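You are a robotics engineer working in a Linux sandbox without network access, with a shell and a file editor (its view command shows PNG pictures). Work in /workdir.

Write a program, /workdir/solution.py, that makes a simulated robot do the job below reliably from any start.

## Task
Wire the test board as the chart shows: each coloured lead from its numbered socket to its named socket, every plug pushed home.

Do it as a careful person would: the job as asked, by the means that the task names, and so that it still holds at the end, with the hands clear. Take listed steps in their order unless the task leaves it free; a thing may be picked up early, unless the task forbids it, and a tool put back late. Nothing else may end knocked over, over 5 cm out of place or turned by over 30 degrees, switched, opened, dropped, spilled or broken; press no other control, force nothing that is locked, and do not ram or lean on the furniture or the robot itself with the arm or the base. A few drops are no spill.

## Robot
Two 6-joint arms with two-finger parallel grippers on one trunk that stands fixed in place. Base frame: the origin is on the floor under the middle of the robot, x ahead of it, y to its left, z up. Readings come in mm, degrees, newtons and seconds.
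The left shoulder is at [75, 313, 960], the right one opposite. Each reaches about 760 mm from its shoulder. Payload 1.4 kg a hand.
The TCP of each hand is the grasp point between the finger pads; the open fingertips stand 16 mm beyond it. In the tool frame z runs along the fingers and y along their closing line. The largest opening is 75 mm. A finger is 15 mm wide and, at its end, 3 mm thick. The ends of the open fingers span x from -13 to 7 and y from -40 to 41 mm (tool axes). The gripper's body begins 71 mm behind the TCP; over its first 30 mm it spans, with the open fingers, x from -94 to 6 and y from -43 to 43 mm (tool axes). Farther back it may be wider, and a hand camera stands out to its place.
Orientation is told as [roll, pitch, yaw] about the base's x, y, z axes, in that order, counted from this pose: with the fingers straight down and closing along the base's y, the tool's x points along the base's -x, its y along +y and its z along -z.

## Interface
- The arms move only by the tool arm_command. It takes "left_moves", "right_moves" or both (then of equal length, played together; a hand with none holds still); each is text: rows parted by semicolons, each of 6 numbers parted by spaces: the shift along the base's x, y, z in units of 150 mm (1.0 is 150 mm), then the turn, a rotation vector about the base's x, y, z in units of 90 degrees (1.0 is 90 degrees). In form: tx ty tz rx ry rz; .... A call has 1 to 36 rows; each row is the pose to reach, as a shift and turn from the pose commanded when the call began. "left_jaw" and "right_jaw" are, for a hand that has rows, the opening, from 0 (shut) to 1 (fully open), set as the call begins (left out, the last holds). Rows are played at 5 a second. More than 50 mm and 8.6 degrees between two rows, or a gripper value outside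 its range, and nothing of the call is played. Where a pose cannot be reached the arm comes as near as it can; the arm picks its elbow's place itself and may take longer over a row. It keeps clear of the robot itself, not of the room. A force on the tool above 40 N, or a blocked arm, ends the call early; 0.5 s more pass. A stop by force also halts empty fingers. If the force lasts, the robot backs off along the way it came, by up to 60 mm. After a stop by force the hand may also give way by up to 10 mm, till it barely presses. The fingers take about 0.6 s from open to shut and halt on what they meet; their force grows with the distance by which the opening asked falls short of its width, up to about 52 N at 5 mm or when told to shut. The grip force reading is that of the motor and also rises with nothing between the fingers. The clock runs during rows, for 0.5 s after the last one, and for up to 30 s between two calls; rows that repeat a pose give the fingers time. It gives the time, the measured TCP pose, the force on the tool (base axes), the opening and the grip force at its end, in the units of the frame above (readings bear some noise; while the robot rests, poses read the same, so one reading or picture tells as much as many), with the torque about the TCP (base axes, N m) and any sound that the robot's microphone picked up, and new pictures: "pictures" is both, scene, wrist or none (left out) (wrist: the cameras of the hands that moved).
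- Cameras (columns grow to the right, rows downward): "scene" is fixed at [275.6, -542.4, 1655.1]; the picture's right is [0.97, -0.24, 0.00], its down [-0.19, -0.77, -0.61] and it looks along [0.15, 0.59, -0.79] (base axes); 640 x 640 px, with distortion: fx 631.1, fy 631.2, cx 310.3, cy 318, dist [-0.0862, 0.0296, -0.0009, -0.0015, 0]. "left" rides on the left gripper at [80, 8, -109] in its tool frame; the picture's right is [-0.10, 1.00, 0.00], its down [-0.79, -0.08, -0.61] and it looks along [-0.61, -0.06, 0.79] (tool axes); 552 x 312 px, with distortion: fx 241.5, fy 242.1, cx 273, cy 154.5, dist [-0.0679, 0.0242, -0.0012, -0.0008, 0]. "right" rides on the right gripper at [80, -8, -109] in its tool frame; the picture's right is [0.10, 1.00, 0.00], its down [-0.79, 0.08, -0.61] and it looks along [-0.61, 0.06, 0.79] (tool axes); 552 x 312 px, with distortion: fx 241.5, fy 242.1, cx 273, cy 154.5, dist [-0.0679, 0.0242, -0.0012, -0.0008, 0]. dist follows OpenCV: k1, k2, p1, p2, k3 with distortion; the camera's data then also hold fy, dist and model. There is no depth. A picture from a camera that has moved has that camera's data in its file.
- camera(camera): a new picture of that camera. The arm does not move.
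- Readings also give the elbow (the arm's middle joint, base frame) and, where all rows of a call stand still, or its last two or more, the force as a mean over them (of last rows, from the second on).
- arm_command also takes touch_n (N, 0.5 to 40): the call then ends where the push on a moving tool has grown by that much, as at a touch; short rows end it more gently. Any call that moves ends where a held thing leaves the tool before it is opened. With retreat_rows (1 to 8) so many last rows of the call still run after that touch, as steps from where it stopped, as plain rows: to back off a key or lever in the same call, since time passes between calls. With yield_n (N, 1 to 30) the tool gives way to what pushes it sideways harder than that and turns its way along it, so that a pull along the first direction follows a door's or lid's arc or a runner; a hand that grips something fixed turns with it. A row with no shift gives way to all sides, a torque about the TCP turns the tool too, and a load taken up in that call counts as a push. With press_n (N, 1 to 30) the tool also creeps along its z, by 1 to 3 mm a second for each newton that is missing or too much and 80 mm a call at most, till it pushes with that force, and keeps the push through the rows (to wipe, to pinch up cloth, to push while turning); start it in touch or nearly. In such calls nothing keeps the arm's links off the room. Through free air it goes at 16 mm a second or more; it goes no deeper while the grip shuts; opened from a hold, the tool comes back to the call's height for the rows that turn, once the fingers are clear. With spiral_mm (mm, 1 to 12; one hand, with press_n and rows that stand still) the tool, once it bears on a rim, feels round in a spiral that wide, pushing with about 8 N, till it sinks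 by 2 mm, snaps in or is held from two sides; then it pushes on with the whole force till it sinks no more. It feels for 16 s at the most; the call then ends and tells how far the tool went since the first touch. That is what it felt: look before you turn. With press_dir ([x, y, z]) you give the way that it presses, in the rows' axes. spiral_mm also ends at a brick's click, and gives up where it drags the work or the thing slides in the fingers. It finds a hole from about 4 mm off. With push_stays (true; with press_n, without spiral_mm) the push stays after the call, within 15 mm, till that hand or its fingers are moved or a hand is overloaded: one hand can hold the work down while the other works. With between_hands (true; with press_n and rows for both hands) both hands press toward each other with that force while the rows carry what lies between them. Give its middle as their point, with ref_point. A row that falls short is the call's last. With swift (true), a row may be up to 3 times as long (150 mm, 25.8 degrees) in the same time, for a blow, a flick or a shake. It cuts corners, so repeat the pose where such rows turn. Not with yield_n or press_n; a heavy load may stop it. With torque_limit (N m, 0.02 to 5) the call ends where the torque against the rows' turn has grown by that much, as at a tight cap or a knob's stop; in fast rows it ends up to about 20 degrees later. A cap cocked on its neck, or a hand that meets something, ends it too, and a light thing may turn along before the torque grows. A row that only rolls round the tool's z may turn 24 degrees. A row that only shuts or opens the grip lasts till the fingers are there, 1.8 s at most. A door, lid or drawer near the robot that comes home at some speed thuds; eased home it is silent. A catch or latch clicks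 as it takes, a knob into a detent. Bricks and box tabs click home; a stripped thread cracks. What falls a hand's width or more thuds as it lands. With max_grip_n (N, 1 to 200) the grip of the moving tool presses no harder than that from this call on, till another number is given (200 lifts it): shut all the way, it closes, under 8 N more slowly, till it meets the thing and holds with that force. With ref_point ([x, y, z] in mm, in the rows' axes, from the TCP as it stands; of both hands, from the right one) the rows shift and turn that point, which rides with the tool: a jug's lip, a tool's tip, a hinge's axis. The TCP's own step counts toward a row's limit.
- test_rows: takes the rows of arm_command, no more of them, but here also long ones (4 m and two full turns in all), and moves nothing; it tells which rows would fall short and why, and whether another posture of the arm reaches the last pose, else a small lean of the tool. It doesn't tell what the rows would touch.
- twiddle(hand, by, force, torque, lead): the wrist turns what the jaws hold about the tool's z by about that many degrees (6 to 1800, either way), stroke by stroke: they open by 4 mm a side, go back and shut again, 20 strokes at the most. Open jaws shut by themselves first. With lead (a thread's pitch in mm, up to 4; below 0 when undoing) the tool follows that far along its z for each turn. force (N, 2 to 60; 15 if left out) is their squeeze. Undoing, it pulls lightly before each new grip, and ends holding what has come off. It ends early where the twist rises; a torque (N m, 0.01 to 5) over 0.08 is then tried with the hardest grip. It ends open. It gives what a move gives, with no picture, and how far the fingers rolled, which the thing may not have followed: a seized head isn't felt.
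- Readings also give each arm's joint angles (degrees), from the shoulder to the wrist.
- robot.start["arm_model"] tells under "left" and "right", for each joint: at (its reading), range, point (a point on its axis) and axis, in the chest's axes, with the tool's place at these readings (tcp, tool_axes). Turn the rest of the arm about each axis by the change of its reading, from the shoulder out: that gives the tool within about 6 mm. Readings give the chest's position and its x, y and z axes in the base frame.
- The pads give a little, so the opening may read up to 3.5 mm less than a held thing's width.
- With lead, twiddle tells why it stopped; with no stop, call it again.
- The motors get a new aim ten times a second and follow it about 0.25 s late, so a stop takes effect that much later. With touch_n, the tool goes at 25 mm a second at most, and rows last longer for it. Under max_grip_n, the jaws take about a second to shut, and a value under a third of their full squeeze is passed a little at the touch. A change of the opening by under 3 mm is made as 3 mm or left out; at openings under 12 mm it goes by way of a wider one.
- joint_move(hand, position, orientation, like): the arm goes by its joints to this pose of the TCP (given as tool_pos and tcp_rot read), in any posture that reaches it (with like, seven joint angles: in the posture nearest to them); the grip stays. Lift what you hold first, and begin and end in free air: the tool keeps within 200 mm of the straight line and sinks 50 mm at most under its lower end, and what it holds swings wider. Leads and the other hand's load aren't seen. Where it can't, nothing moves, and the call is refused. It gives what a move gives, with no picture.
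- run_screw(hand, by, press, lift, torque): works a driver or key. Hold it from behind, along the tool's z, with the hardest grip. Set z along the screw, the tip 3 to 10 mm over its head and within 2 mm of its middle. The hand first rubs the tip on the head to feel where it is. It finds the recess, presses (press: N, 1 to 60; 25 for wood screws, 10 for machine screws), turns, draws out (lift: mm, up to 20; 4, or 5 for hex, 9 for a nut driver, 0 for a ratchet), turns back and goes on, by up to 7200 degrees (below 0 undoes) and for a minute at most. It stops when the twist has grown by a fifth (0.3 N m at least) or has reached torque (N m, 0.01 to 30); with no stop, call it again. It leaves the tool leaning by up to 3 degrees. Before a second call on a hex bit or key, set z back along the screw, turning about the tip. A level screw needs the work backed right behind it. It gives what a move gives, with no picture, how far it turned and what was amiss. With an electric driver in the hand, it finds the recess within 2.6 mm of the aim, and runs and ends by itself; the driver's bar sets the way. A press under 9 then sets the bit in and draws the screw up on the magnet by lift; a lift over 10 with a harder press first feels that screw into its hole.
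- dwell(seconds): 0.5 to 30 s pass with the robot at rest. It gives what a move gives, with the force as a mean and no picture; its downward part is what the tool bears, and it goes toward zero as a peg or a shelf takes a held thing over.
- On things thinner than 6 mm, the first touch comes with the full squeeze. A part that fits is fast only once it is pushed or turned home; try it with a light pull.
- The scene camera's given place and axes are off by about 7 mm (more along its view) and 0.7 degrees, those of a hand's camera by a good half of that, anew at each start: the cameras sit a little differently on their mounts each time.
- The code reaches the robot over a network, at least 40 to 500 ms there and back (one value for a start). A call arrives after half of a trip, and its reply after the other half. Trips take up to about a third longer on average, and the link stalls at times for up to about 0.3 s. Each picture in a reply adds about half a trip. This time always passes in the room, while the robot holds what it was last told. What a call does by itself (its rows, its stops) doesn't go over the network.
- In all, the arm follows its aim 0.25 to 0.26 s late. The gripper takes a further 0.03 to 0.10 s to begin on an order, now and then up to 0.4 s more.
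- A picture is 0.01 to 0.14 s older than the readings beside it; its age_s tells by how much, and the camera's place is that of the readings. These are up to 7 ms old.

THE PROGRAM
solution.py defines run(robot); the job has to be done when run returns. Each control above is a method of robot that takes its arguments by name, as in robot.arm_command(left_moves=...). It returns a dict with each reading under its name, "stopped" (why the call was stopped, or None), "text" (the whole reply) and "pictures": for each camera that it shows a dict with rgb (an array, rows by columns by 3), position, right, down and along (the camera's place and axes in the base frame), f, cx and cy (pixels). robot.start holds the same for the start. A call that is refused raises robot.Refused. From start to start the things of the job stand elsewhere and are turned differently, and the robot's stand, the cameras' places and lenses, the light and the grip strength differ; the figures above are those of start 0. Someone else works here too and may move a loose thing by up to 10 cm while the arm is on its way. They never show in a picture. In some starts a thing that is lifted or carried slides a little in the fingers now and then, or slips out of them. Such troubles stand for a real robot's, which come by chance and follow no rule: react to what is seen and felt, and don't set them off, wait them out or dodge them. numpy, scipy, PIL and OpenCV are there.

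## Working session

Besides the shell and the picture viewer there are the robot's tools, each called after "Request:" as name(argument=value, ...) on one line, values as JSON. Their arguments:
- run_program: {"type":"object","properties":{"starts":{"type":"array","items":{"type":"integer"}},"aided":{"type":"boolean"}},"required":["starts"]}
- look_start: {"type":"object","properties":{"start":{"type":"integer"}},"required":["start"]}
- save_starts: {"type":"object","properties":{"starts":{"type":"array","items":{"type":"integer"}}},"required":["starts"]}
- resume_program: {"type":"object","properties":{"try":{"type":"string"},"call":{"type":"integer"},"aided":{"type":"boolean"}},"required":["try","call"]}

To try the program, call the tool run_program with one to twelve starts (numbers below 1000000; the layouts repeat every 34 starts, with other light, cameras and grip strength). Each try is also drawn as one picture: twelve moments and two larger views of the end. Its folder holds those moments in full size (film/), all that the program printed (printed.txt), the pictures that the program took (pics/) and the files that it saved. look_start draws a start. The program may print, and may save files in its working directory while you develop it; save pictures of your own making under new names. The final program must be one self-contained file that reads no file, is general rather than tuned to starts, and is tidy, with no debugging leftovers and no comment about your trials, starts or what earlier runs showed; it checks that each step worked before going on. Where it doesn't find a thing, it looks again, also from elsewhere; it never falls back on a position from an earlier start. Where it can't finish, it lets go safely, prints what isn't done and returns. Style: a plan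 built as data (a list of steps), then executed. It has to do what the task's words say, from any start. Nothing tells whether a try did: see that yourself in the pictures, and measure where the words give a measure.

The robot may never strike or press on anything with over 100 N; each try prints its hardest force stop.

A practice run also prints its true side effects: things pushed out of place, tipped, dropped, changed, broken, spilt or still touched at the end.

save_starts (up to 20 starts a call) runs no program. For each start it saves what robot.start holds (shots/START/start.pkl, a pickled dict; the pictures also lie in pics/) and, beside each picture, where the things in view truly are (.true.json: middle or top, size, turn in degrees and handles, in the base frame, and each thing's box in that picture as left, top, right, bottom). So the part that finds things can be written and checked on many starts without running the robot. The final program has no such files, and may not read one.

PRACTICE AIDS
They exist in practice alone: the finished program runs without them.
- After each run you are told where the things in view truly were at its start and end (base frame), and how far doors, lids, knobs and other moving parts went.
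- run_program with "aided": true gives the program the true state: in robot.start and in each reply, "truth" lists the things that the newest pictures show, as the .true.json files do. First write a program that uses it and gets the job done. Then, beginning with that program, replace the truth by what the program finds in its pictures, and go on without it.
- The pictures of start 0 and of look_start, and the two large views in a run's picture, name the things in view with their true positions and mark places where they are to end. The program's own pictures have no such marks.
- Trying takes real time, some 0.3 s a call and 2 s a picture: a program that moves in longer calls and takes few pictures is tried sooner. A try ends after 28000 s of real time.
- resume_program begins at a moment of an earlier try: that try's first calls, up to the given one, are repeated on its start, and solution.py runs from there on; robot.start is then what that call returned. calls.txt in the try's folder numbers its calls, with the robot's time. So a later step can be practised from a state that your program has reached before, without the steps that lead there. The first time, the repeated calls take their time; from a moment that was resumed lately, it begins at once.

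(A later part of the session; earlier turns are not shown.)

```bash
cd /workdir; cat src/c_see.py src/d_motion.py
```

```text
# ---------------------------------------------------------------- colours
# As shares of the white of the board's labels.

COLOURS = {"red": (0.82, 0.28, 0.27), "green": (0.27, 0.64, 0.38), "blue": (0.27, 0.45, 0.80),
           "orange": (0.95, 0.55, 0.25), "purple": (0.53, 0.34, 0.74), "brown": (0.53, 0.35, 0.25),
           "white": (1.0, 1.0, 1.0), "yellow": (1.02, 0.86, 0.26)}


def label_white(view, board):
    """The colours that this picture gives to the white of the number labels."""
    spots = [mouth(Socket(False, index)) * [1, 1, 0] + [NUMBER_LABEL[:, 0].mean(), y, 0]
             for index in range(SOCKETS) for y in (-11, 11)]
    pixels = view.pixels(place(board, spots))
    return view.sample(pixels)[view.shows(pixels)]


def unlike(shades, colour, light=0.45):
    """How far shades are from a colour; brightness counts less than hue."""
    ratio = np.log((shades + 0.05) / np.add(colour, 0.05))
    level = ratio.mean(-1)
    return np.hypot(dist(ratio, level[..., None]) / 0.25, level / light)


# ---------------------------------------------------------------- the chart
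# Its frame: origin in the middle of the card's foot, z up the card, y to its left, x out of its back.

Lead = namedtuple("Lead", "colour numbered named")

CHART_LEAN, CHART_PITCH = 30.0, 50.0
CHART_CARD = ((-5.0, -220.0, 0.0), (150.0, 220.0, 320.0))
CHART_ROWS = ((83.0, 14.5), (231.0, 11.5))  # each row's height on the card, and half that of its squares
CHART_SQUARES = np.array([[(0.0, ((SOCKETS - 1) / 2 - index) * CHART_PITCH, z) for index in range(SOCKETS)]
                          for z, _ in CHART_ROWS])
CHART_PAPER = CHART_SQUARES[:, :, None] + np.array([[0, CHART_PITCH / 2, 0], [0, -CHART_PITCH / 2, 0]])


def chart_model(eye):
    rows = []
    for squares, (_, half) in zip(CHART_SQUARES, CHART_ROWS):
        for middle, side, t in itertools.product(squares, (1, -1), (-8, 8)):
            rows += [np.r_[middle + [0, side * 14.5, t], UP], np.r_[middle + [0, t, side * half], 0, 1, 0]]
    points, along = np.split(np.array(rows), 2, axis=1)
    return Edges(points, along, np.ones((len(eye), len(points))), None)


def read_chart(view, board):
    """The chart's pose, and the colour of each of its squares against its paper (nan where it doesn't show)."""
    feet = place(board, np.stack(np.mgrid[170:380:8, -260:261:8, -15:-14], -1).reshape(-1, 3))
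    found = []
    for yaw in range(-35, 36, 5):
        R = board.R @ rz(yaw) @ ry(CHART_LEAN)
        pixels = view.pixels(feet[:, None, None] + CHART_SQUARES @ R.T)
        beside = view.pixels(feet[:, None, None, None] + CHART_PAPER @ R.T)
        squares, paper = view.sample(pixels), view.sample(beside)
        contrast = dist(paper, squares[..., None, :]).min(-1) - dist(paper[..., 0, :], paper[..., 1, :])
        score = (contrast.clip(-30, 60) * view.shows(pixels) * view.shows(beside).all(-1)).sum((1, 2))
        found += [(score[k], feet[k], R) for k in np.argsort(-score)[:2]]
    _, p, R = max(found, key=lambda item: item[0])
    starts = p + CHART_PITCH * np.arange(-2, 3)[:, None] * R[:, 1]
    p, R, support = fit_poses([view], starts, np.tile(R, (5, 1, 1)), chart_model, Pose(p, R),
                              spread_of([15, 100, 8], 4, R), (6, 5, 4, 3, 2, 2))
    chart = Pose(p[support.argmax()], R[support.argmax()])
    pixels, beside = view.pixels(place(chart, CHART_SQUARES)), view.pixels(place(chart, CHART_PAPER))
    shown = view.shows(pixels) & view.shows(beside).all(-1) & (support.max() > 60)
    return chart, np.where(shown[..., None], view.sample(pixels) / view.sample(beside).mean(2), np.nan)


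def leads_of(squares):
    """The leads that the chart's two rows of coloured squares ask for; None if a square is in doubt."""
    if np.isnan(squares).any():
        return None
    costs = [np.array([unlike(row, colour) for colour in COLOURS.values()]) for row in squares]
    orders = [linear_sum_assignment(cost)[1] for cost in costs]
    if any((cost.argmin(1) != order).any() for cost, order in zip(costs, orders)):
        return None
    return [Lead(colour, Socket(False, int(low)), Socket(True, int(high))) for colour, low, high in zip(COLOURS, *orders)]


# ---------------------------------------------------------------- finding plugs

Plug = namedtuple("Plug", "pose support")

PLUG_MIDDLE = np.array([0.0, 0.0, -12.0])


def spot_plugs(view, plane, half, colour, turns, count):
    """Where a plane shows something like a plug: a coloured body with a black boot.

    The search covers half mm each way along the plane's x and y, with the plug turned by any of
    turns from x. Gives the bodies' middles and the ways that they point.
    """
    cell = 1.5
    flat = np.stack(np.mgrid[-half[0] - 30:half[0] + 30:cell, -half[1] - 30:half[1] + 30:cell, 0:1], -1)[:, :, 0]
    pixels = view.pixels(place(plane, flat))
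    shades, shown = view.sample(pixels) / view.white, view.shows(pixels)
    like = np.float32(np.exp(-unlike(shades, COLOURS[colour]) ** 2 / 2) * shown)
    dark = np.float32(np.clip((0.55 - shades.max(-1)) / 0.3, 0, 1) * shown)
    around = np.stack(np.mgrid[-30:30.1:cell, -30:30.1:cell], -1)
    scores = []
    for turn in turns:
        x, y = np.moveaxis(around @ rz(turn)[:2, :2], -1, 0)
        y = np.abs(y)

        def mean(image, inside):
            return cv2.filter2D(image, -1, np.float32(inside) / inside.sum())

        body = mean(like, (np.abs(x) < 10) & (y < 6)) - 0.6 * mean(like, (np.abs(x) < 14) & (y > 12) & (y < 17))
        boot = mean(dark, (np.abs(x + 16.5) < 3.5) & (y < 3)) - 0.7 * mean(dark, (np.abs(x + 19) < 5) & (y > 8) & (y < 12))
        scores.append(np.maximum(body, 0) * (np.maximum(boot, 0) + 0.1))
    scores = np.array(scores)
    best, which = scores.max(0), scores.argmax(0)
    rows, columns = np.nonzero((best == cv2.dilate(best, np.ones((11, 11)))) & (best > 0.015))
    return [(place(plane, flat[i, j]), plane.R @ rz(turns[which[i, j]])[:, 0])
            for i, j in sorted(zip(rows, columns), key=lambda at: -best[at])[:count]]


def plug_at(middle, tip, wide):
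    """The pose of a plug from its body's middle, the way its tip points and about that of its wide side."""
    narrow = unit(np.cross(tip, wide))
    R = np.c_[np.cross(narrow, tip), narrow, tip]
    return Pose(middle - R @ PLUG_MIDDLE, R)


def fit_plug(views, starts, spread, reaches=(5, 4, 3, 2, 2, 1.5, 1.5)):
    """The best fit of a plug from several starting poses, each with this spread."""
    p, R = np.array([pose.p for pose in starts]), np.array([pose.R for pose in starts])
    p, R, support = fit_poses(views, p, R, plug_model, Pose(p, R), spread, reaches)
    best = support.argmax()
    return Plug(Pose(p[best], R[best]), support[best])


def plug_shades(view, plug):
    """The colours of a plug's body, on the face that the camera sees best, of its boot and of its tip; nan if hidden."""
    eye = (view.pose.p - plug.p) @ plug.R
    out = np.eye(3)[np.abs(eye[:2]).argmax()]
    across, face = np.cross(out, UP), out * np.sign(eye)
    shades = []
    for offset, half, heights in ((face * BODY[1], 3, (-7, -12, -17)), (face * 3, 1, (-27, -28.5, -30)),
                                  (face * TIP[1], 1.5, (3.5, 5, 6.5))):
        pixels = view.pixels(place(plug, [offset + t * across + z * UP for t in (-half, 0, half) for z in heights]))
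        shown = view.shows(pixels)
        shades.append(np.median(view.sample(pixels)[shown], 0) / view.white if shown.sum() > 4 else np.full(3, np.nan))
    return shades


def lying_plugs(view, colour, middle, half, z=TABLE_Z + 7):
    """The plugs of one colour that lie about a place, the clearest first."""
    plugs = []
    for spot, tip in spot_plugs(view, Pose(np.r_[middle[:2], z + 2], np.eye(3)), half, colour, range(0, 360, 15), 5):
        starts = [plug_at(spot - 2 * UP + step * tip, rz(turn) @ tip, np.cross(UP, tip))
                  for step in (-4, 0, 4) for turn in (-10, 10)]
        plug = fit_plug([view], starts, spread_of([5, 5, 1.5], [5, 5, 12]))
        body, boot, end = plug_shades(view, plug.pose)
        around = view.pixels(spot + np.array([rz(turn) @ [32, 0, -9] for turn in range(0, 360, 20)]))
        rivals = {**COLOURS, "ground": np.median(view.sample(around), 0) / view.white}
        if (plug.support > 38 and min(rivals, key=lambda name: unlike(body, rivals[name])) == colour
                and unlike(body, COLOURS[colour]) < 1.2 and boot.min() < 0.5 * body.min() + 0.15
                and unlike(end, COLOURS["white"]) < 1.5 and all(dist(plug.pose.p, other.pose.p) > 10 for other in plugs)):
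            plugs.append(plug)
    return sorted(plugs, key=lambda plug: -plug.support)


def crossing(eyes, points, guess):
    """Where the lines from eyes through points come nearest to each other; the guess settles what they leave open."""
    across = [np.eye(3) - np.outer(way, way) for way in unit(np.subtract(points, eyes))]
    return np.linalg.solve(sum(across) + 0.002 * np.eye(3), sum(a @ eye for a, eye in zip(across, eyes)) + 0.002 * guess)


def sight_axes(view, point):
    """Axes for a plane that faces the camera at a point: x downward, z along the line of sight."""
    way = unit(point - view.pose.p)
    level = unit(np.cross(way, -UP))
    return np.c_[np.cross(level, way), level, way]


def hanging_plug(views, colour, middle, half):
    """The plug that hangs within about half mm of a place, from one or more views; None if there is none."""
    eyes, starts = [view.pose.p for view in views], []
    spots = [spot_plugs(view, Pose(middle, sight_axes(view, middle)), (half, half), colour, range(-90, 91, 10), 2)
             for view in views]
    for pick in itertools.product(*spots):
        point = crossing(eyes, [spot for spot, _ in pick], middle)
        normals = unit([np.cross(spot - eye, tip) for eye, (spot, tip) in zip(eyes, pick)])
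        tip = unit(np.linalg.solve(normals.T @ normals + 0.05 * np.eye(3), -UP))
        if dist(point, middle) < 2 * half + 20:
            starts += [plug_at(point, tip, rz(roll)[:, 0]) for roll in range(0, 180, 30)]
    if not starts:
        return None
    p, R = np.array([pose.p for pose in starts]), np.array([pose.R for pose in starts])
    total, track = 0.0, []
    for view in views:
        spread = spread_of([4, 4, 0.5 if len(views) > 1 else 8], 8, sight_axes(view, middle))
        p, R, support = fit_poses([view], p, R, plug_model, Pose(p, R), spread, (6, 5, 4, 3, 2, 2, 1.5, 1.5))
        total = total + support
        track.append(p + R @ PLUG_MIDDLE)
    best = total.argmax()
    seen = [middles[best] for middles in track]
    way = unit(seen[-1] - eyes[-1])
    depth = 0.5 * (crossing(eyes, seen, seen[-1]) - seen[-1]) @ way
    plug = Plug(Pose(p[best] + depth * way, R[best]), total[best] / len(views))
    return plug if plug.support > 20 else None


def held_at(slant, point):
    """The pose, in the tool's frame, of a plug held by its wide side, its shoulder at point, slanted from the fingers."""
    tip = ry(slant) @ UP
    return Pose(np.array(point, float), np.c_[[0, 1, 0], np.cross(tip, [0, 1, 0]), tip])


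def slant_of(held):
    return np.degrees(np.arctan2(held.R[0, 2], held.R[2, 2]))


def held_plug(view, tool, held, depth=0.4, slant=3.0):
    """Where the plug sits in the fingers, from about where it sat; depth and slant tell how unsure that is."""
    guess = compose(tool, held)
    axes = sight_axes(view, guess.p)
    starts = [Pose(guess.p + step * axes[:, 0], rotmat(np.radians(turn * slant) * tool.R[:, 1]) @ guess.R)
              for step in (-5, -2.5, 0, 2.5, 5) for turn in (-0.7, 0, 0.7)]
    spread = spread_of([4, 0.7, depth], [1.5, slant, 1.5], axes)
    p, R, support = fit_poses([view], np.array([pose.p for pose in starts]), np.array([pose.R for pose in starts]),
                              plug_model, guess, spread, (5, 4, 3, 2, 2, 1.5, 1.5, 1.5))
    best = support.argmax()
    return Plug(compose(inverse(tool), Pose(p[best], R[best])), support[best])


# ---------------------------------------------------------------- motion

# Balls (x, y, z, radius) that cover the gripper in the tool's frame; a finger's y counts from its pad.
FINGER_BALLS = np.array([(-2, 1.5, 9, 7.5), (-6, 3, -4, 11), (-11, 6, -20, 16), (-14, 10, -44, 22), (-42, 8, -46, 17),
                         (-72, 8, -58, 18)], float)
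PALM_BALLS = np.array([(x, y, -82, 30) for x in (-18, -70) for y in (-22, 22)] +
                      [(-44, 0, -120, 35), (-44, 0, -166, 42), (92, 0, -120, 22), (55, 0, -112, 12), (20, 0, -110, 15)], float)
WORLD = Pose(np.zeros(3), np.eye(3))
FURNITURE = {"table": (WORLD, (-500, -2000, 0), (2000, 2000, TABLE_Z)), "stand": (WORLD, (-500, -480, 0), (150, 480, 900))}
CLEAR = 25.0


def between(hand, start, goal, part, by_joints):
    if by_joints:
        first, last = joints(hand, start)[0], joints(hand, goal)[0]
        return forward(hand, first + (last - first) * part)[0]
    return Pose(start.p + (goal.p - start.p) * part, rotmat(rotvec(goal.R @ start.R.T) * part) @ start.R)


def gap(first, second):
    return (dist(first[:, None, :3], second[:, :3]) - first[:, 3:] - second[:, 3]).min()


class Arm:
    """What is known of one arm: its joint offsets, its flex under its weight, its camera's mount, its load."""

    def __init__(self, hand):
        self.hand = hand
        self.offset, self.flex = np.zeros(6), np.zeros(6)
        self.mount = self.seen_mount = self.white = None
        self.hanging = 0.0

    def balls(self, pose, width):
        """Balls that cover the arm and the lead that hangs from it."""
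        _, upper, elbow, fore, wrist, _ = forward(self.hand, joints(self.hand, pose)[0])[2]
        finger = FINGER_BALLS + [0, width / 2, 0, 0]
        gripper = np.r_[finger, finger * [1, -1, 1, 1], PALM_BALLS]
        parts = np.linspace(0, 1, 6)[:, None]
        links = np.r_[upper + parts * (elbow - upper), elbow + parts * (fore - elbow), [(fore + wrist) / 2]]
        lead = pose.p - np.arange(self.hanging, 40, -30)[:, None] * UP
        return np.r_[np.c_[place(pose, gripper[:, :3]), gripper[:, 3]], np.c_[links, [48] * 6 + [53] * 5 + [48, 75]],
                     np.c_[lead, np.full(len(lead), 15)]]

    def slip(self, q):
        """How far the joints truly are beyond their readings."""
        tool, axes, places = forward(self.hand, q)
        lever = (axes * np.cross(place(tool, [0, 0, -120]) - places, -UP)).sum(1)
        return self.offset + self.flex * lever / 300

    def true(self, read):
        q = joints(self.hand, read)[0]
        return forward(self.hand, q + self.slip(q))[0]

    def command(self, pose):
        q = joints(self.hand, pose)[0]
        return forward(self.hand, q - self.slip(q - self.offset))[0]

    def room(self, *poses):
        """The least room left to a joint's limit at these poses; below 0 if one is out of reach."""
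        least = np.inf
        for pose in poses:
            q, excess = joints(self.hand, pose)
            q = q - self.offset
            least = min(least, (q - JOINT_RANGE[:, 0]).min(), (JOINT_RANGE[:, 1] - q).min(), -50 * excess or np.inf)
        return least


class Arms:
    """Drives both arms. Poses given and returned are true ones, as far as the arms' errors are known."""

    def __init__(self, robot):
        self.robot = robot
        self.readings = dict(robot.start)
        self.arm = {hand: Arm(hand) for hand in HANDS}
        self.sent = {hand: self.read(hand) for hand in HANDS}
        self.boxes = dict(FURNITURE)
        self.chance = np.random.default_rng(0)

    def read(self, hand):
        turn = Rotation.from_euler("xyz", self.readings[hand + "_tcp_rot"], degrees=True)
        return Pose(np.array(self.readings[hand + "_tool_pos"], float), turn.as_matrix() @ DOWN)

    def pose(self, hand):
        return self.arm[hand].true(self.read(hand))

    def aim(self, hand):
        return self.arm[hand].true(self.sent[hand])

    def width(self, hand):
        return self.readings[hand + "_gripper_width"]

    def look(self, hand):
        reply = self.robot.camera(camera=hand)
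        self.readings.update(reply)
        picture, arm = reply["pictures"][hand], self.arm[hand]
        if arm.mount is None:
            camera = Pose(np.array(picture["position"], float),
                          np.array([picture["right"], picture["down"], picture["along"]], float).T)
            arm.mount = arm.seen_mount = fit_mount([picture], compose(inverse(self.read(hand)), camera))
        view = View(picture, compose(self.pose(hand), arm.mount), arm.white)
        view.covered = hand_mask(view, self.pose(hand), self.width(hand))
        return view

    def play(self, paths, opening=None, **options):
        """Runs rows of poses, one list for each moving hand; tells whether all were played."""
        paths = {hand: [self.arm[hand].command(pose) for pose in path] for hand, path in paths.items()}
        for first in range(0, len(next(iter(paths.values()))), 24):
            request = {}
            for hand, path in paths.items():
                start = self.sent[hand]
                rows = [np.r_[(pose.p - start.p) / 150, rotvec(pose.R @ start.R.T) / (np.pi / 2)]
                        for pose in path[first:first + 24]]
                request[hand + "_moves"] = "; ".join(" ".join(f"{v:.5f}" for v in row) for row in rows)
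                if opening and hand in opening and first == 0:
                    request[hand + "_jaw"] = min(opening[hand] / OPEN, 1.0)
            reply = self.robot.arm_command(**request, **options)
            self.readings.update(reply)
            short = reply["stopped"] or "out of reach" in reply["text"]
            for hand, path in paths.items():
                self.sent[hand] = self.read(hand) if short else path[first:first + 24][-1]
            if short:
                return False
        return True

    def move(self, goals, by_joints=False, step=40.0, rest=0, **options):
        """Takes hands to their goals along a straight line, or evenly in their joints."""
        count = 1
        while True:
            paths = {hand: [between(hand, self.aim(hand), goal, k / count, by_joints) for k in range(count + 1)]
                     for hand, goal in goals.items()}
            excess = max(max(dist(b.p, a.p) / step, angle_of(b.R @ a.R.T) / min(7.5, step / 5))
                         for path in paths.values() for a, b in zip(path, path[1:]))
            if excess <= 1:
                return self.play({hand: path[1:] + path[-1:] * rest for hand, path in paths.items()}, **options)
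            count = max(count + 1, int(count * excess))

    def margin(self, poses, nearer=None):
        """The room that is left, in mm, if hands stood at these poses: to joint limits, things and each other.

        nearer tells by how much the hands may come nearer than usual to a named box, or to each other.
        """
        nearer = nearer or {}
        least = min(4 * self.arm[hand].room(pose) for hand, pose in poses.items())
        if least < 0:
            return least - 100
        balls = {hand: self.arm[hand].balls(poses[hand] if hand in poses else self.aim(hand), self.width(hand)) for hand in HANDS}
        moved = np.concatenate([balls[hand] for hand in poses])
        for name, (frame, low, high) in self.boxes.items():
            local = (moved[:, :3] - frame.p) @ frame.R
            least = min(least, (dist(local, np.clip(local, low, high)) - moved[:, 3]).min() + nearer.get(name, 0))
        return min(least, gap(*balls.values()) + nearer.get("hands", 0))

    def travel(self, goals, tether=np.inf, step=40.0, **nearer):
        """Takes hands to their goals round all obstacles, and at most tether apart."""
        def margin(poses):
            left, right = (poses[hand] if hand in poses else self.aim(hand) for hand in HANDS)
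            return min(self.margin(poses, nearer), CLEAR + tether - dist(left.p, right.p))

        def way(first, last):
            """Whether the straight way (False) or that by joints (True) is free; None if neither is."""
            length = max(dist(first[h].p, last[h].p) + 3 * angle_of(first[h].R @ last[h].R.T) for h in goals)
            parts = sorted(np.linspace(0, 1, int(length / 25) + 3), key=lambda part: abs(part - 0.5))
            for by_joints in (False, True):
                if all(margin({h: between(h, first[h], last[h], part, by_joints) for h in goals}) > need for part in parts):
                    return by_joints
            return None

        def detours():
            yield []
            for rise in (60, 120, 200):
                yield [{hand: shifted(poses[hand], rise * UP) for hand in goals} for poses in (start, goals)]
            for size in np.linspace(0.2, 2.0, 600):
                yield [{hand: Pose(middle.p + size * self.chance.normal([0, 30 * SIDE[hand], 20], 60),
                                   rotmat(self.chance.normal(0, 0.2 * size, 3)) @ middle.R)
                        for hand in goals for middle in [between(hand, start[hand], goals[hand], part, True)]}
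                       for part in np.sort(self.chance.random(self.chance.integers(1, 3)))]

        start = {hand: self.aim(hand) for hand in goals}
        need = min(CLEAR, margin(start) - 4, margin(goals) - 4)
        if margin(goals) < 0:
            raise Failed("a pose is out of reach")
        for stops in detours():
            legs = list(zip([start] + stops, stops + [goals]))
            if all(margin(stop) > need for stop in stops) and all(way(*leg) is not None for leg in legs):
                if not all(self.move(leg[1], way(*leg), step, 2 * (leg[1] is goals)) for leg in legs):
                    raise Failed("an arm was stopped on its way")
                return
        raise Failed("no free way was found")

    def best(self, options, enough=CLEAR, **nearer):
        """Of options in order of liking, each a list of hand poses, the first with enough room, else the roomiest."""
        most, choice = 0.0, None
        for option in options:
            least = np.inf
            for poses in option:
                least = min(least, self.margin(poses, nearer))
                if least <= most:
                    break
            if least > most:
                most, choice = least, option
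            if most >= enough:
                break
        if choice is None:
            raise Failed("no pose with room enough was found")
        return choice

    def wait(self, seconds):
        self.readings.update(self.robot.dwell(seconds=seconds))

    def grip(self, hand, width, force=200, rows=4):
        self.play({hand: [self.aim(hand)] * rows}, opening={hand: width}, max_grip_n=force)
        return self.width(hand)

    def settle(self, hand, goal, within=0.6, tries=4):
        """Works against the joints' friction and sag until the tool reads at its goal."""
        for _ in range(tries):
            here, aim = self.pose(hand), self.aim(hand)
            if dist(goal.p, here.p) < within and angle_of(goal.R @ here.R.T) < 2 * within:
                break
            turn = rotmat(0.7 * rotvec(goal.R @ here.R.T))
            self.move({hand: Pose(aim.p + 0.9 * (goal.p - here.p), turn @ aim.R)}, rest=2)
```

```bash
cd /workdir; cat src/e_survey.py src/dev.py exp_wire.py build.sh L T.py m.py; ls runs | tail -30
```

```text
# ---------------------------------------------------------------- finding the board and the arms' errors

Sighting = namedtuple("Sighting", "hand read board")  # a tool reading, and the board in that camera's frame

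GOOD_BOARD = 250.0
HOME = {hand: Pose(np.array([280.0, 430.0 * SIDE[hand], 1000.0]), pointing(0, 0)) for hand in HANDS}
FLEX = np.array([0.0, 0.2, 0.6, 1.0, 1.0, 0.5])


def calibrate(arms, sightings):
    """Sets the arms' errors so that all sightings agree on one level board, and gives that board."""
    doubt = np.r_[0.5, 0.5, 0.6, 4, 4, 4, 0.6, 0.8, 0.8, 0.8, 0.3, 0.3, 0.3]
    mounts = {hand: arms.arm[hand].seen_mount for hand in HANDS if arms.arm[hand].seen_mount}
    middle = [NAMED_X / 2, 0, SOCKET_Z / 2]

    def apply(x):
        for (hand, mount), y in zip(mounts.items(), x[3:].reshape(len(mounts), -1) * doubt):
            arm = arms.arm[hand]
            arm.offset, arm.flex = y[:6], FLEX * (1 + y[6])
            arm.mount = Pose(mount.p + y[7:10], rotmat(np.radians(y[10:])) @ mount.R)
        return Pose(np.array([x[0], x[1], BOARD_Z]), rz(x[2]))

    def misfit(x):
        board, rows = apply(x), [x[3:], [x[2] / 5]]
        for hand, read, seen in sightings:
            seen = compose(compose(arms.arm[hand].true(read), arms.arm[hand].mount), seen)
            rows += [place(seen, middle) - place(board, middle), np.degrees(rotvec(seen.R @ board.R.T)) * 4]
        return np.concatenate(rows)

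    start = np.r_[450.0, 50.0, 0.0, np.zeros(len(mounts) * len(doubt))]
    return apply(least_squares(misfit, least_squares(misfit, start).x, loss="soft_l1", f_scale=2.0).x)


def aimed_at(target, R, distance, lead=0.3):
    """The tool pose whose camera has the target just clear of its fingertips."""
    return Pose(target - R @ (np.array([80.0, 0.0, -109.0]) + distance * unit([-lead, 0, 1])), R)


def survey(arms):
    """Shows the board to each hand's camera from several postures; gives the board."""
    sightings, board = [], None
    arms.travel(HOME)
    for hand in HANDS:
        s, whites = SIDE[hand], []
        places = [(330, 100 * s), (300, 20 * s), (380, 180 * s)]
        if board is not None:
            places.insert(0, (np.clip(board.p[0] - 110, 270, 380), s * np.clip(s * board.p[1] + 30, -40, 200)))
        for x, y in places:
            arms.travel(*arms.best([{hand: Pose(np.array([x, y, 1010.0]), pointing(-10 * s, tilt))}] for tilt in range(5, 45, 4)))
            view = arms.look(hand)
            seen, support = seek_board(view)
            if support > GOOD_BOARD:
                break
        else:
            raise Failed("the board was not found")
        for posture in (None, (0, 35, 240), (-45, 42, 260), (25, 15, 250), (-60, 10, 280), (0, 40, 200)):
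            if posture:
                yaw, tilt, distance = posture
                arms.travel(*arms.best([{hand: aimed_at(place(board, [50, s * y, 10]), pointing(s * yaw * k, tilt + more), distance)}]
                                       for k in (1, 0.5, 0, -1) for more in (0, 10, 20) for y in (0, 40, 80, 120)))
                view = arms.look(hand)
                seen, support = fit_board(view, board, 6.0)
            if support > GOOD_BOARD:
                sightings.append(Sighting(hand, arms.read(hand), compose(inverse(view.pose), seen)))
                board = calibrate(arms, sightings)
                whites += list(label_white(view, seen))
        arms.arm[hand].white = np.median(whites, 0)
        arms.travel({hand: HOME[hand]})
    return board


def study_chart(arms, board):
    """Looks at the chart until all its squares have been read; gives its pose and the leads that it asks for."""
    chart = Pose(place(board, [260, 0, -15]), board.R @ ry(CHART_LEAN))
    first = "left" if board.p[1] > 0 else "right"
    for hand in (first, OTHER[first]):
        for yaw, distance, lead in ((0, 520, 0.38), (0, 560, 0.34), (-15, 520, 0.38), (15, 520, 0.42), (0, 460, 0.36)):
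            target, facing = place(chart, [0, 0, 160]), heading(chart.R[:, 0]) + yaw
            arms.travel(*arms.best([{hand: aimed_at(target, pointing(facing - SIDE[hand] * turn, tilt), distance - less, lead)}]
                                   for less in (0, 50, 100) for turn in (0, 10, 20, 30) for tilt in (48, 40, 56)))
            seen, squares = read_chart(arms.look(hand), board)
            if np.isfinite(squares[..., 0]).sum() > SOCKETS:
                chart = seen
            leads = leads_of(squares)
            if leads:
                arms.travel({hand: HOME[hand]})
                return chart, leads
        arms.travel({hand: HOME[hand]})
    raise Failed("the chart could not be read")


def look_down(arms, hand, target, distance):
    """A picture of a place on the table, from as steeply above as the arm can."""
    toward = heading(target - shoulder(hand))
    arms.travel(*arms.best([{hand: aimed_at(target, pointing(toward + turn, tilt), distance)}]
                           for tilt in range(-10, 60, 5) for turn in (0, 30, -30, 90, -90)))
    return arms.look(hand)


# ---- development hooks (not in the final file)
import pickle, time
def fmt(x):
    if isinstance(x,Pose): return str(np.round(x.p,1).tolist())+str(np.round(np.degrees(rotvec(x.R)),1).tolist())
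    if isinstance(x,np.ndarray): return np.round(x,1).tolist()
    if isinstance(x,(float,np.floating)): return round(float(x),2)
    return x
def log(*a):
    with open('log.txt','a') as f: print(*[fmt(x) for x in a],file=f)
def rpy(R): return Rotation.from_matrix(R@DOWN).as_euler('xyz',degrees=True)
_play,_look=Arms.play,Arms.look
_n=[0]
def play(s,paths,opening=None,**o):
    ok=_play(s,paths,opening,**o); r=s.readings
    for h in paths:
        log('  mv',h[0],'t',r['t'],s.pose(h).p,rpy(s.pose(h).R),'err',s.pose(h).p-paths[h][-1].p,'F',r.get(h+'_mean force',r[h+'_contact_force']),'w',s.width(h),(r['stopped'] or '')[:90],[l[:150] for l in r['text'].split('\n') if not l.startswith(('left_','right_','t:','chest')) and 'joints allow' not in l and 'stopped' not in l] or '')
    r.pop('left_mean force',None); r.pop('right_mean force',None)
    return ok
def look(s,h):
    v=_look(s,h); _n[0]+=1; v.n=_n[0]
    pickle.dump(dict(s.readings,hand=h,white=v.white,cam=tuple(v.pose),tools={k:tuple(s.pose(k)) for k in HANDS}),open('v%03d.pkl'%_n[0],'wb'))
    log('  look',h[0],_n[0],[(t['name'],t['centre'],t['yaw'],t['tilt']) for t in s.readings.get('truth',[]) if 'plug' in t['name'] and t['centre'][2]>765] or '')
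    return v
Arms.play,Arms.look=play,look
def spy(name,show):
    f=globals()[name]
    def g(*a,**k):
        t=time.process_time(); r=f(*a,**k); log(name,'%.1fs'%(time.process_time()-t),*show(r,*a)); return r
    globals()[name]=g
spy('seek_board',lambda r,*a:r)
spy('calibrate',lambda r,arms,s:(r,s[-1].hand,arms.arm[s[-1].hand].offset,arms.arm[s[-1].hand].mount.p,'res',np.array([dist(compose(compose(arms.arm[x.hand].true(x.read),arms.arm[x.hand].mount),x.board).p,r.p) for x in s])))
def restore(robot,f):
    b,arm,sent=pickle.load(open('/workdir/runs/'+f,'rb')); a=Arms(robot)
    for h in HANDS:
        vars(a.arm[h]).update(arm[h]); a.arm[h].mount=Pose(*arm[h]['mount']); a.arm[h].seen_mount=Pose(*arm[h]['seen_mount']); a.sent[h]=Pose(*sent[h])
    return a,Pose(*b)
def store(a,b,f='state.pkl'):
    pickle.dump((tuple(b),{h:vars(a.arm[h])|{k:tuple(getattr(a.arm[h],k)) for k in ('mount','seen_mount')} for h in HANDS},{h:tuple(a.sent[h]) for h in HANDS}),open(f,'wb'))
def tru(v,colour):
    return [(t['centre'],t['yaw'],t['tilt']) for t in getattr(v,'truth',[]) if t['name']==colour+' plug']
spy('hanging_plug',lambda r,views,colour,middle,half:(len(views),'exp',middle)+((r.support,place(r.pose,PLUG_MIDDLE),'wide',wrap(heading(r.pose.R[:,0]),180),'lean',np.degrees(np.arccos(-r.pose.R[2,2]))) if r else ('NONE',)))
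spy('lying_plugs',lambda r,v,c,*a:(c,[(int(p.support),place(p.pose,PLUG_MIDDLE).round().tolist(),round(heading(p.pose.R[:,2]))) for p in r]))
spy('held_plug',lambda r,v,tool,*a:(r.support,r.pose.p,'slant',slant_of(r.pose),'lean',np.degrees(np.arccos(-(tool.R@r.pose.R)[2,2])),'centre',place(compose(tool,r.pose),[0,0,-11.5])))
spy('read_chart',lambda r,*a:(r[0],np.isnan(r[1][...,0]).sum()))
def pack(x):
    if isinstance(x,Pose): return ('Pose',x.p,x.R)
    if isinstance(x,Socket): return ('Socket',*x)
    if isinstance(x,Lead): return ('Lead',x.colour,pack(x.numbered),pack(x.named))
    if isinstance(x,(View,Arm,Job)): return (type(x).__name__,{k:pack(v) for k,v in vars(x).items() if k!='arms'})
    if isinstance(x,dict): return {k:pack(v) for k,v in x.items()}
    if isinstance(x,(list,set,tuple)): return (type(x).__name__,[pack(v) for v in x])
    return x
def unpack(x):
    if isinstance(x,dict): return {k:unpack(v) for k,v in x.items()}
    if not isinstance(x,tuple): return x
    if x[0] in('Pose','Socket','Lead'): return globals()[x[0]](*[unpack(v) for v in x[1:]])
    if x[0] in('list','set','tuple'): return dict(list=list,set=set,tuple=tuple)[x[0]](unpack(v) for v in x[1])
    o=object.__new__(globals()[x[0]]); vars(o).update(unpack(x[1])); return o
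_calls=[0]
class Counted:
    def __init__(s,r): s.r=r; s.start=r.start; s.Refused=r.Refused
    def __getattr__(s,k):
        def f(**a): _calls[0]+=1; return getattr(s.r,k)(**a)
        return f
def keep(job,name=''):
    a=job.arms; log('KEEP',name,'call',_calls[0],'t',a.readings['t'],job.grips)
    pickle.dump(pack([job,a.arm,a.sent,a.boxes,_calls[0],_n[0]]),open('job%04d.pkl'%_calls[0],'wb'))
def again(robot,run,call):
    a=Arms(Counted(robot)); job,a.arm,a.sent,a.boxes,_calls[0],_n[0]=unpack(pickle.load(open('/workdir/runs/%s/job%04d.pkl'%(run,call),'rb'))); job.arms=a
    return job
def wire(job,colour,h):
    lead=[l for l in job.leads if l.colour==colour][0]
    pick_up(job,lead); keep(job,'picked')
    share_ends(job,lead,h); keep(job,'shared')
    set_upright(job,lead,h); keep(job,'upright')
    plug_in(job,h,lead.named); keep(job,'in')
    hand_over(job,lead,h); keep(job,'handed')
    set_upright(job,lead,h); keep(job,'upright')
    plug_in(job,h,lead.numbered); keep(job,'in')
    job.arms.travel({h:aimed_at(place(job.board,[50,0,30]),pointing(0,35),300)},board=30); job.arms.look(h); job.arms.travel(HOME); keep(job,'done')
def run(robot):
    job=again(robot,'022_start0',52); job.tails={}
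    wire(job,'green','left'); wire(job,'red','left')
#!/bin/bash
# build.sh [experiment.py]: dev build; build.sh final: final build
cd /workdir
if [ "$1" = final ]; then cat src/[a-z]_*.py > solution.py; else cat src/[a-z]_*.py src/dev.py $1 > solution.py; fi
python3 -c "import solution"
#!/bin/bash
# L run n [regex] [width]: tail of a run's log
grep -v '\[\]$' /workdir/runs/$1/log.txt | grep -vE '^  look . [0-9]+ $' | grep -E "${3:-.}" | tail -n $2 | cut -c1-${4:-190}
# offline helpers
import glob,pickle,time,sys,os
exec(''.join(open(f).read() for f in sorted(glob.glob('/workdir/src/[a-z]_*.py'))))
np.set_printoptions(precision=1,suppress=True,linewidth=170)
def rpy(R): return Rotation.from_matrix(R@DOWN).as_euler('xyz',degrees=True)
def load(f,h=None):
    d=pickle.load(open(f,'rb')); h=h or d.get('hand') or list(d['pictures'])[0]; pc=d['pictures'][h]
    cam=Pose(*d['cam']) if 'cam' in d else Pose(np.array(pc['position']),np.array([pc['right'],pc['down'],pc['along']]).T)
    v=View(pc,cam,d.get('white')); v.d=d; v.hand=h; v.name=f.split('/')[-2]+'/'+f.split('/')[-1][:-4]
    v.tool=Pose(*d['tools'][h]) if 'tools' in d else Pose(np.array(d[h+'_tool_pos']),Rotation.from_euler('xyz',d[h+'_tcp_rot'],degrees=True).as_matrix()@DOWN); v.width=d[h+'_gripper_width']
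    v.covered=hand_mask(v,v.tool,v.width); return v
def draw(v,items=(),k=1.5,box=None,mask=False,text='',gain=1):
    im=np.clip(v.rgb[...,::-1]*gain,0,255).astype(np.uint8)
    x0,y0,x1,y1=box or (0,0,552,312)
    im=cv2.copyMakeBorder(im,200,200,200,200,0)[y0+200:y1+200,x0+200:x1+200]
    im=cv2.resize(im,None,fx=k,fy=k,interpolation=cv2.INTER_CUBIC)
    def P(u): return tuple(int(round(a)) for a in (np.array(u)-[x0,y0]+.5)*k-.5)
    if mask:
        for c in cv2.findContours(v.covered,cv2.RETR_LIST,cv2.CHAIN_APPROX_SIMPLE)[0]: cv2.polylines(im,[np.array([P(u[0]) for u in c])],True,(0,255,255))
    for it in items:
        if isinstance(it,tuple) and len(it)==2 and callable(it[0]):
            m,ps=it; e=m((ps.R.T@(v.pose.p-ps.p))[None]); pts=e.points[0] if e.points.ndim==3 else e.points
            for u in v.pixels(place(ps,pts[e.weight[0]>.2])): cv2.circle(im,P(u),1,(255,0,255) if m is board_model else (0,255,0),-1)
        else:
            for u in v.pixels(np.atleast_2d(it)): cv2.circle(im,P(u),3,(255,255,0),1)
    im=np.ascontiguousarray(im[::-1,::-1]); cv2.putText(im,v.name+' '+text,(2,12),0,.42,(255,0,255),1); return im
def sheet(ims,cols,out='/workdir/v/m1.png'):
    ims=list(ims); ims+=[ims[0]*0]*(-len(ims)%cols); cv2.imwrite(out,np.vstack([np.hstack(ims[i:i+cols]) for i in range(0,len(ims),cols)]))
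def board_of(run): return Pose(*pickle.load(open(f'runs/{run}/state.pkl','rb'))[0])
def whites(run):
    W={}
    for h,n in(('left',6),('right',12)):
        v=load(f'runs/{run}/v{n-2:03d}.pkl'); W[h]=np.median(label_white(v,fit_board(v,board_of(run),6)[0]),0)
    return W
def whites(run):
    b=board_of(run); V=[load(f'runs/{run}/v{n:03d}.pkl') for n in (3,4,5,6,9,10,11,12)]
    return {h:np.median(np.concatenate([label_white(v,fit_board(v,b,6)[0]) for v in V if v.hand==h]),0) for h in HANDS}
# m.py run cols scale n n n ... : montage of looks
exec(open('/workdir/T.py').read())
r=sys.argv[1]; sheet([draw(load(f'runs/{r}/v{int(n):03d}.pkl'),k=float(sys.argv[3])) for n in sys.argv[4:]],int(sys.argv[2]))
013_start0
014_start0
015_start14
015_start23
015_start33
015_start4
015_start9
016_start23
016_start33
017_start0
017_start33
017_start4
017_start9
018_start0
019_start0
020_start0
021_start0
021_start11
021_start14
021_start2
021_start23
021_start27
021_start30
021_start6
022_start0
022_start30
023_start0
024_start0
024_start6
025_start0
```

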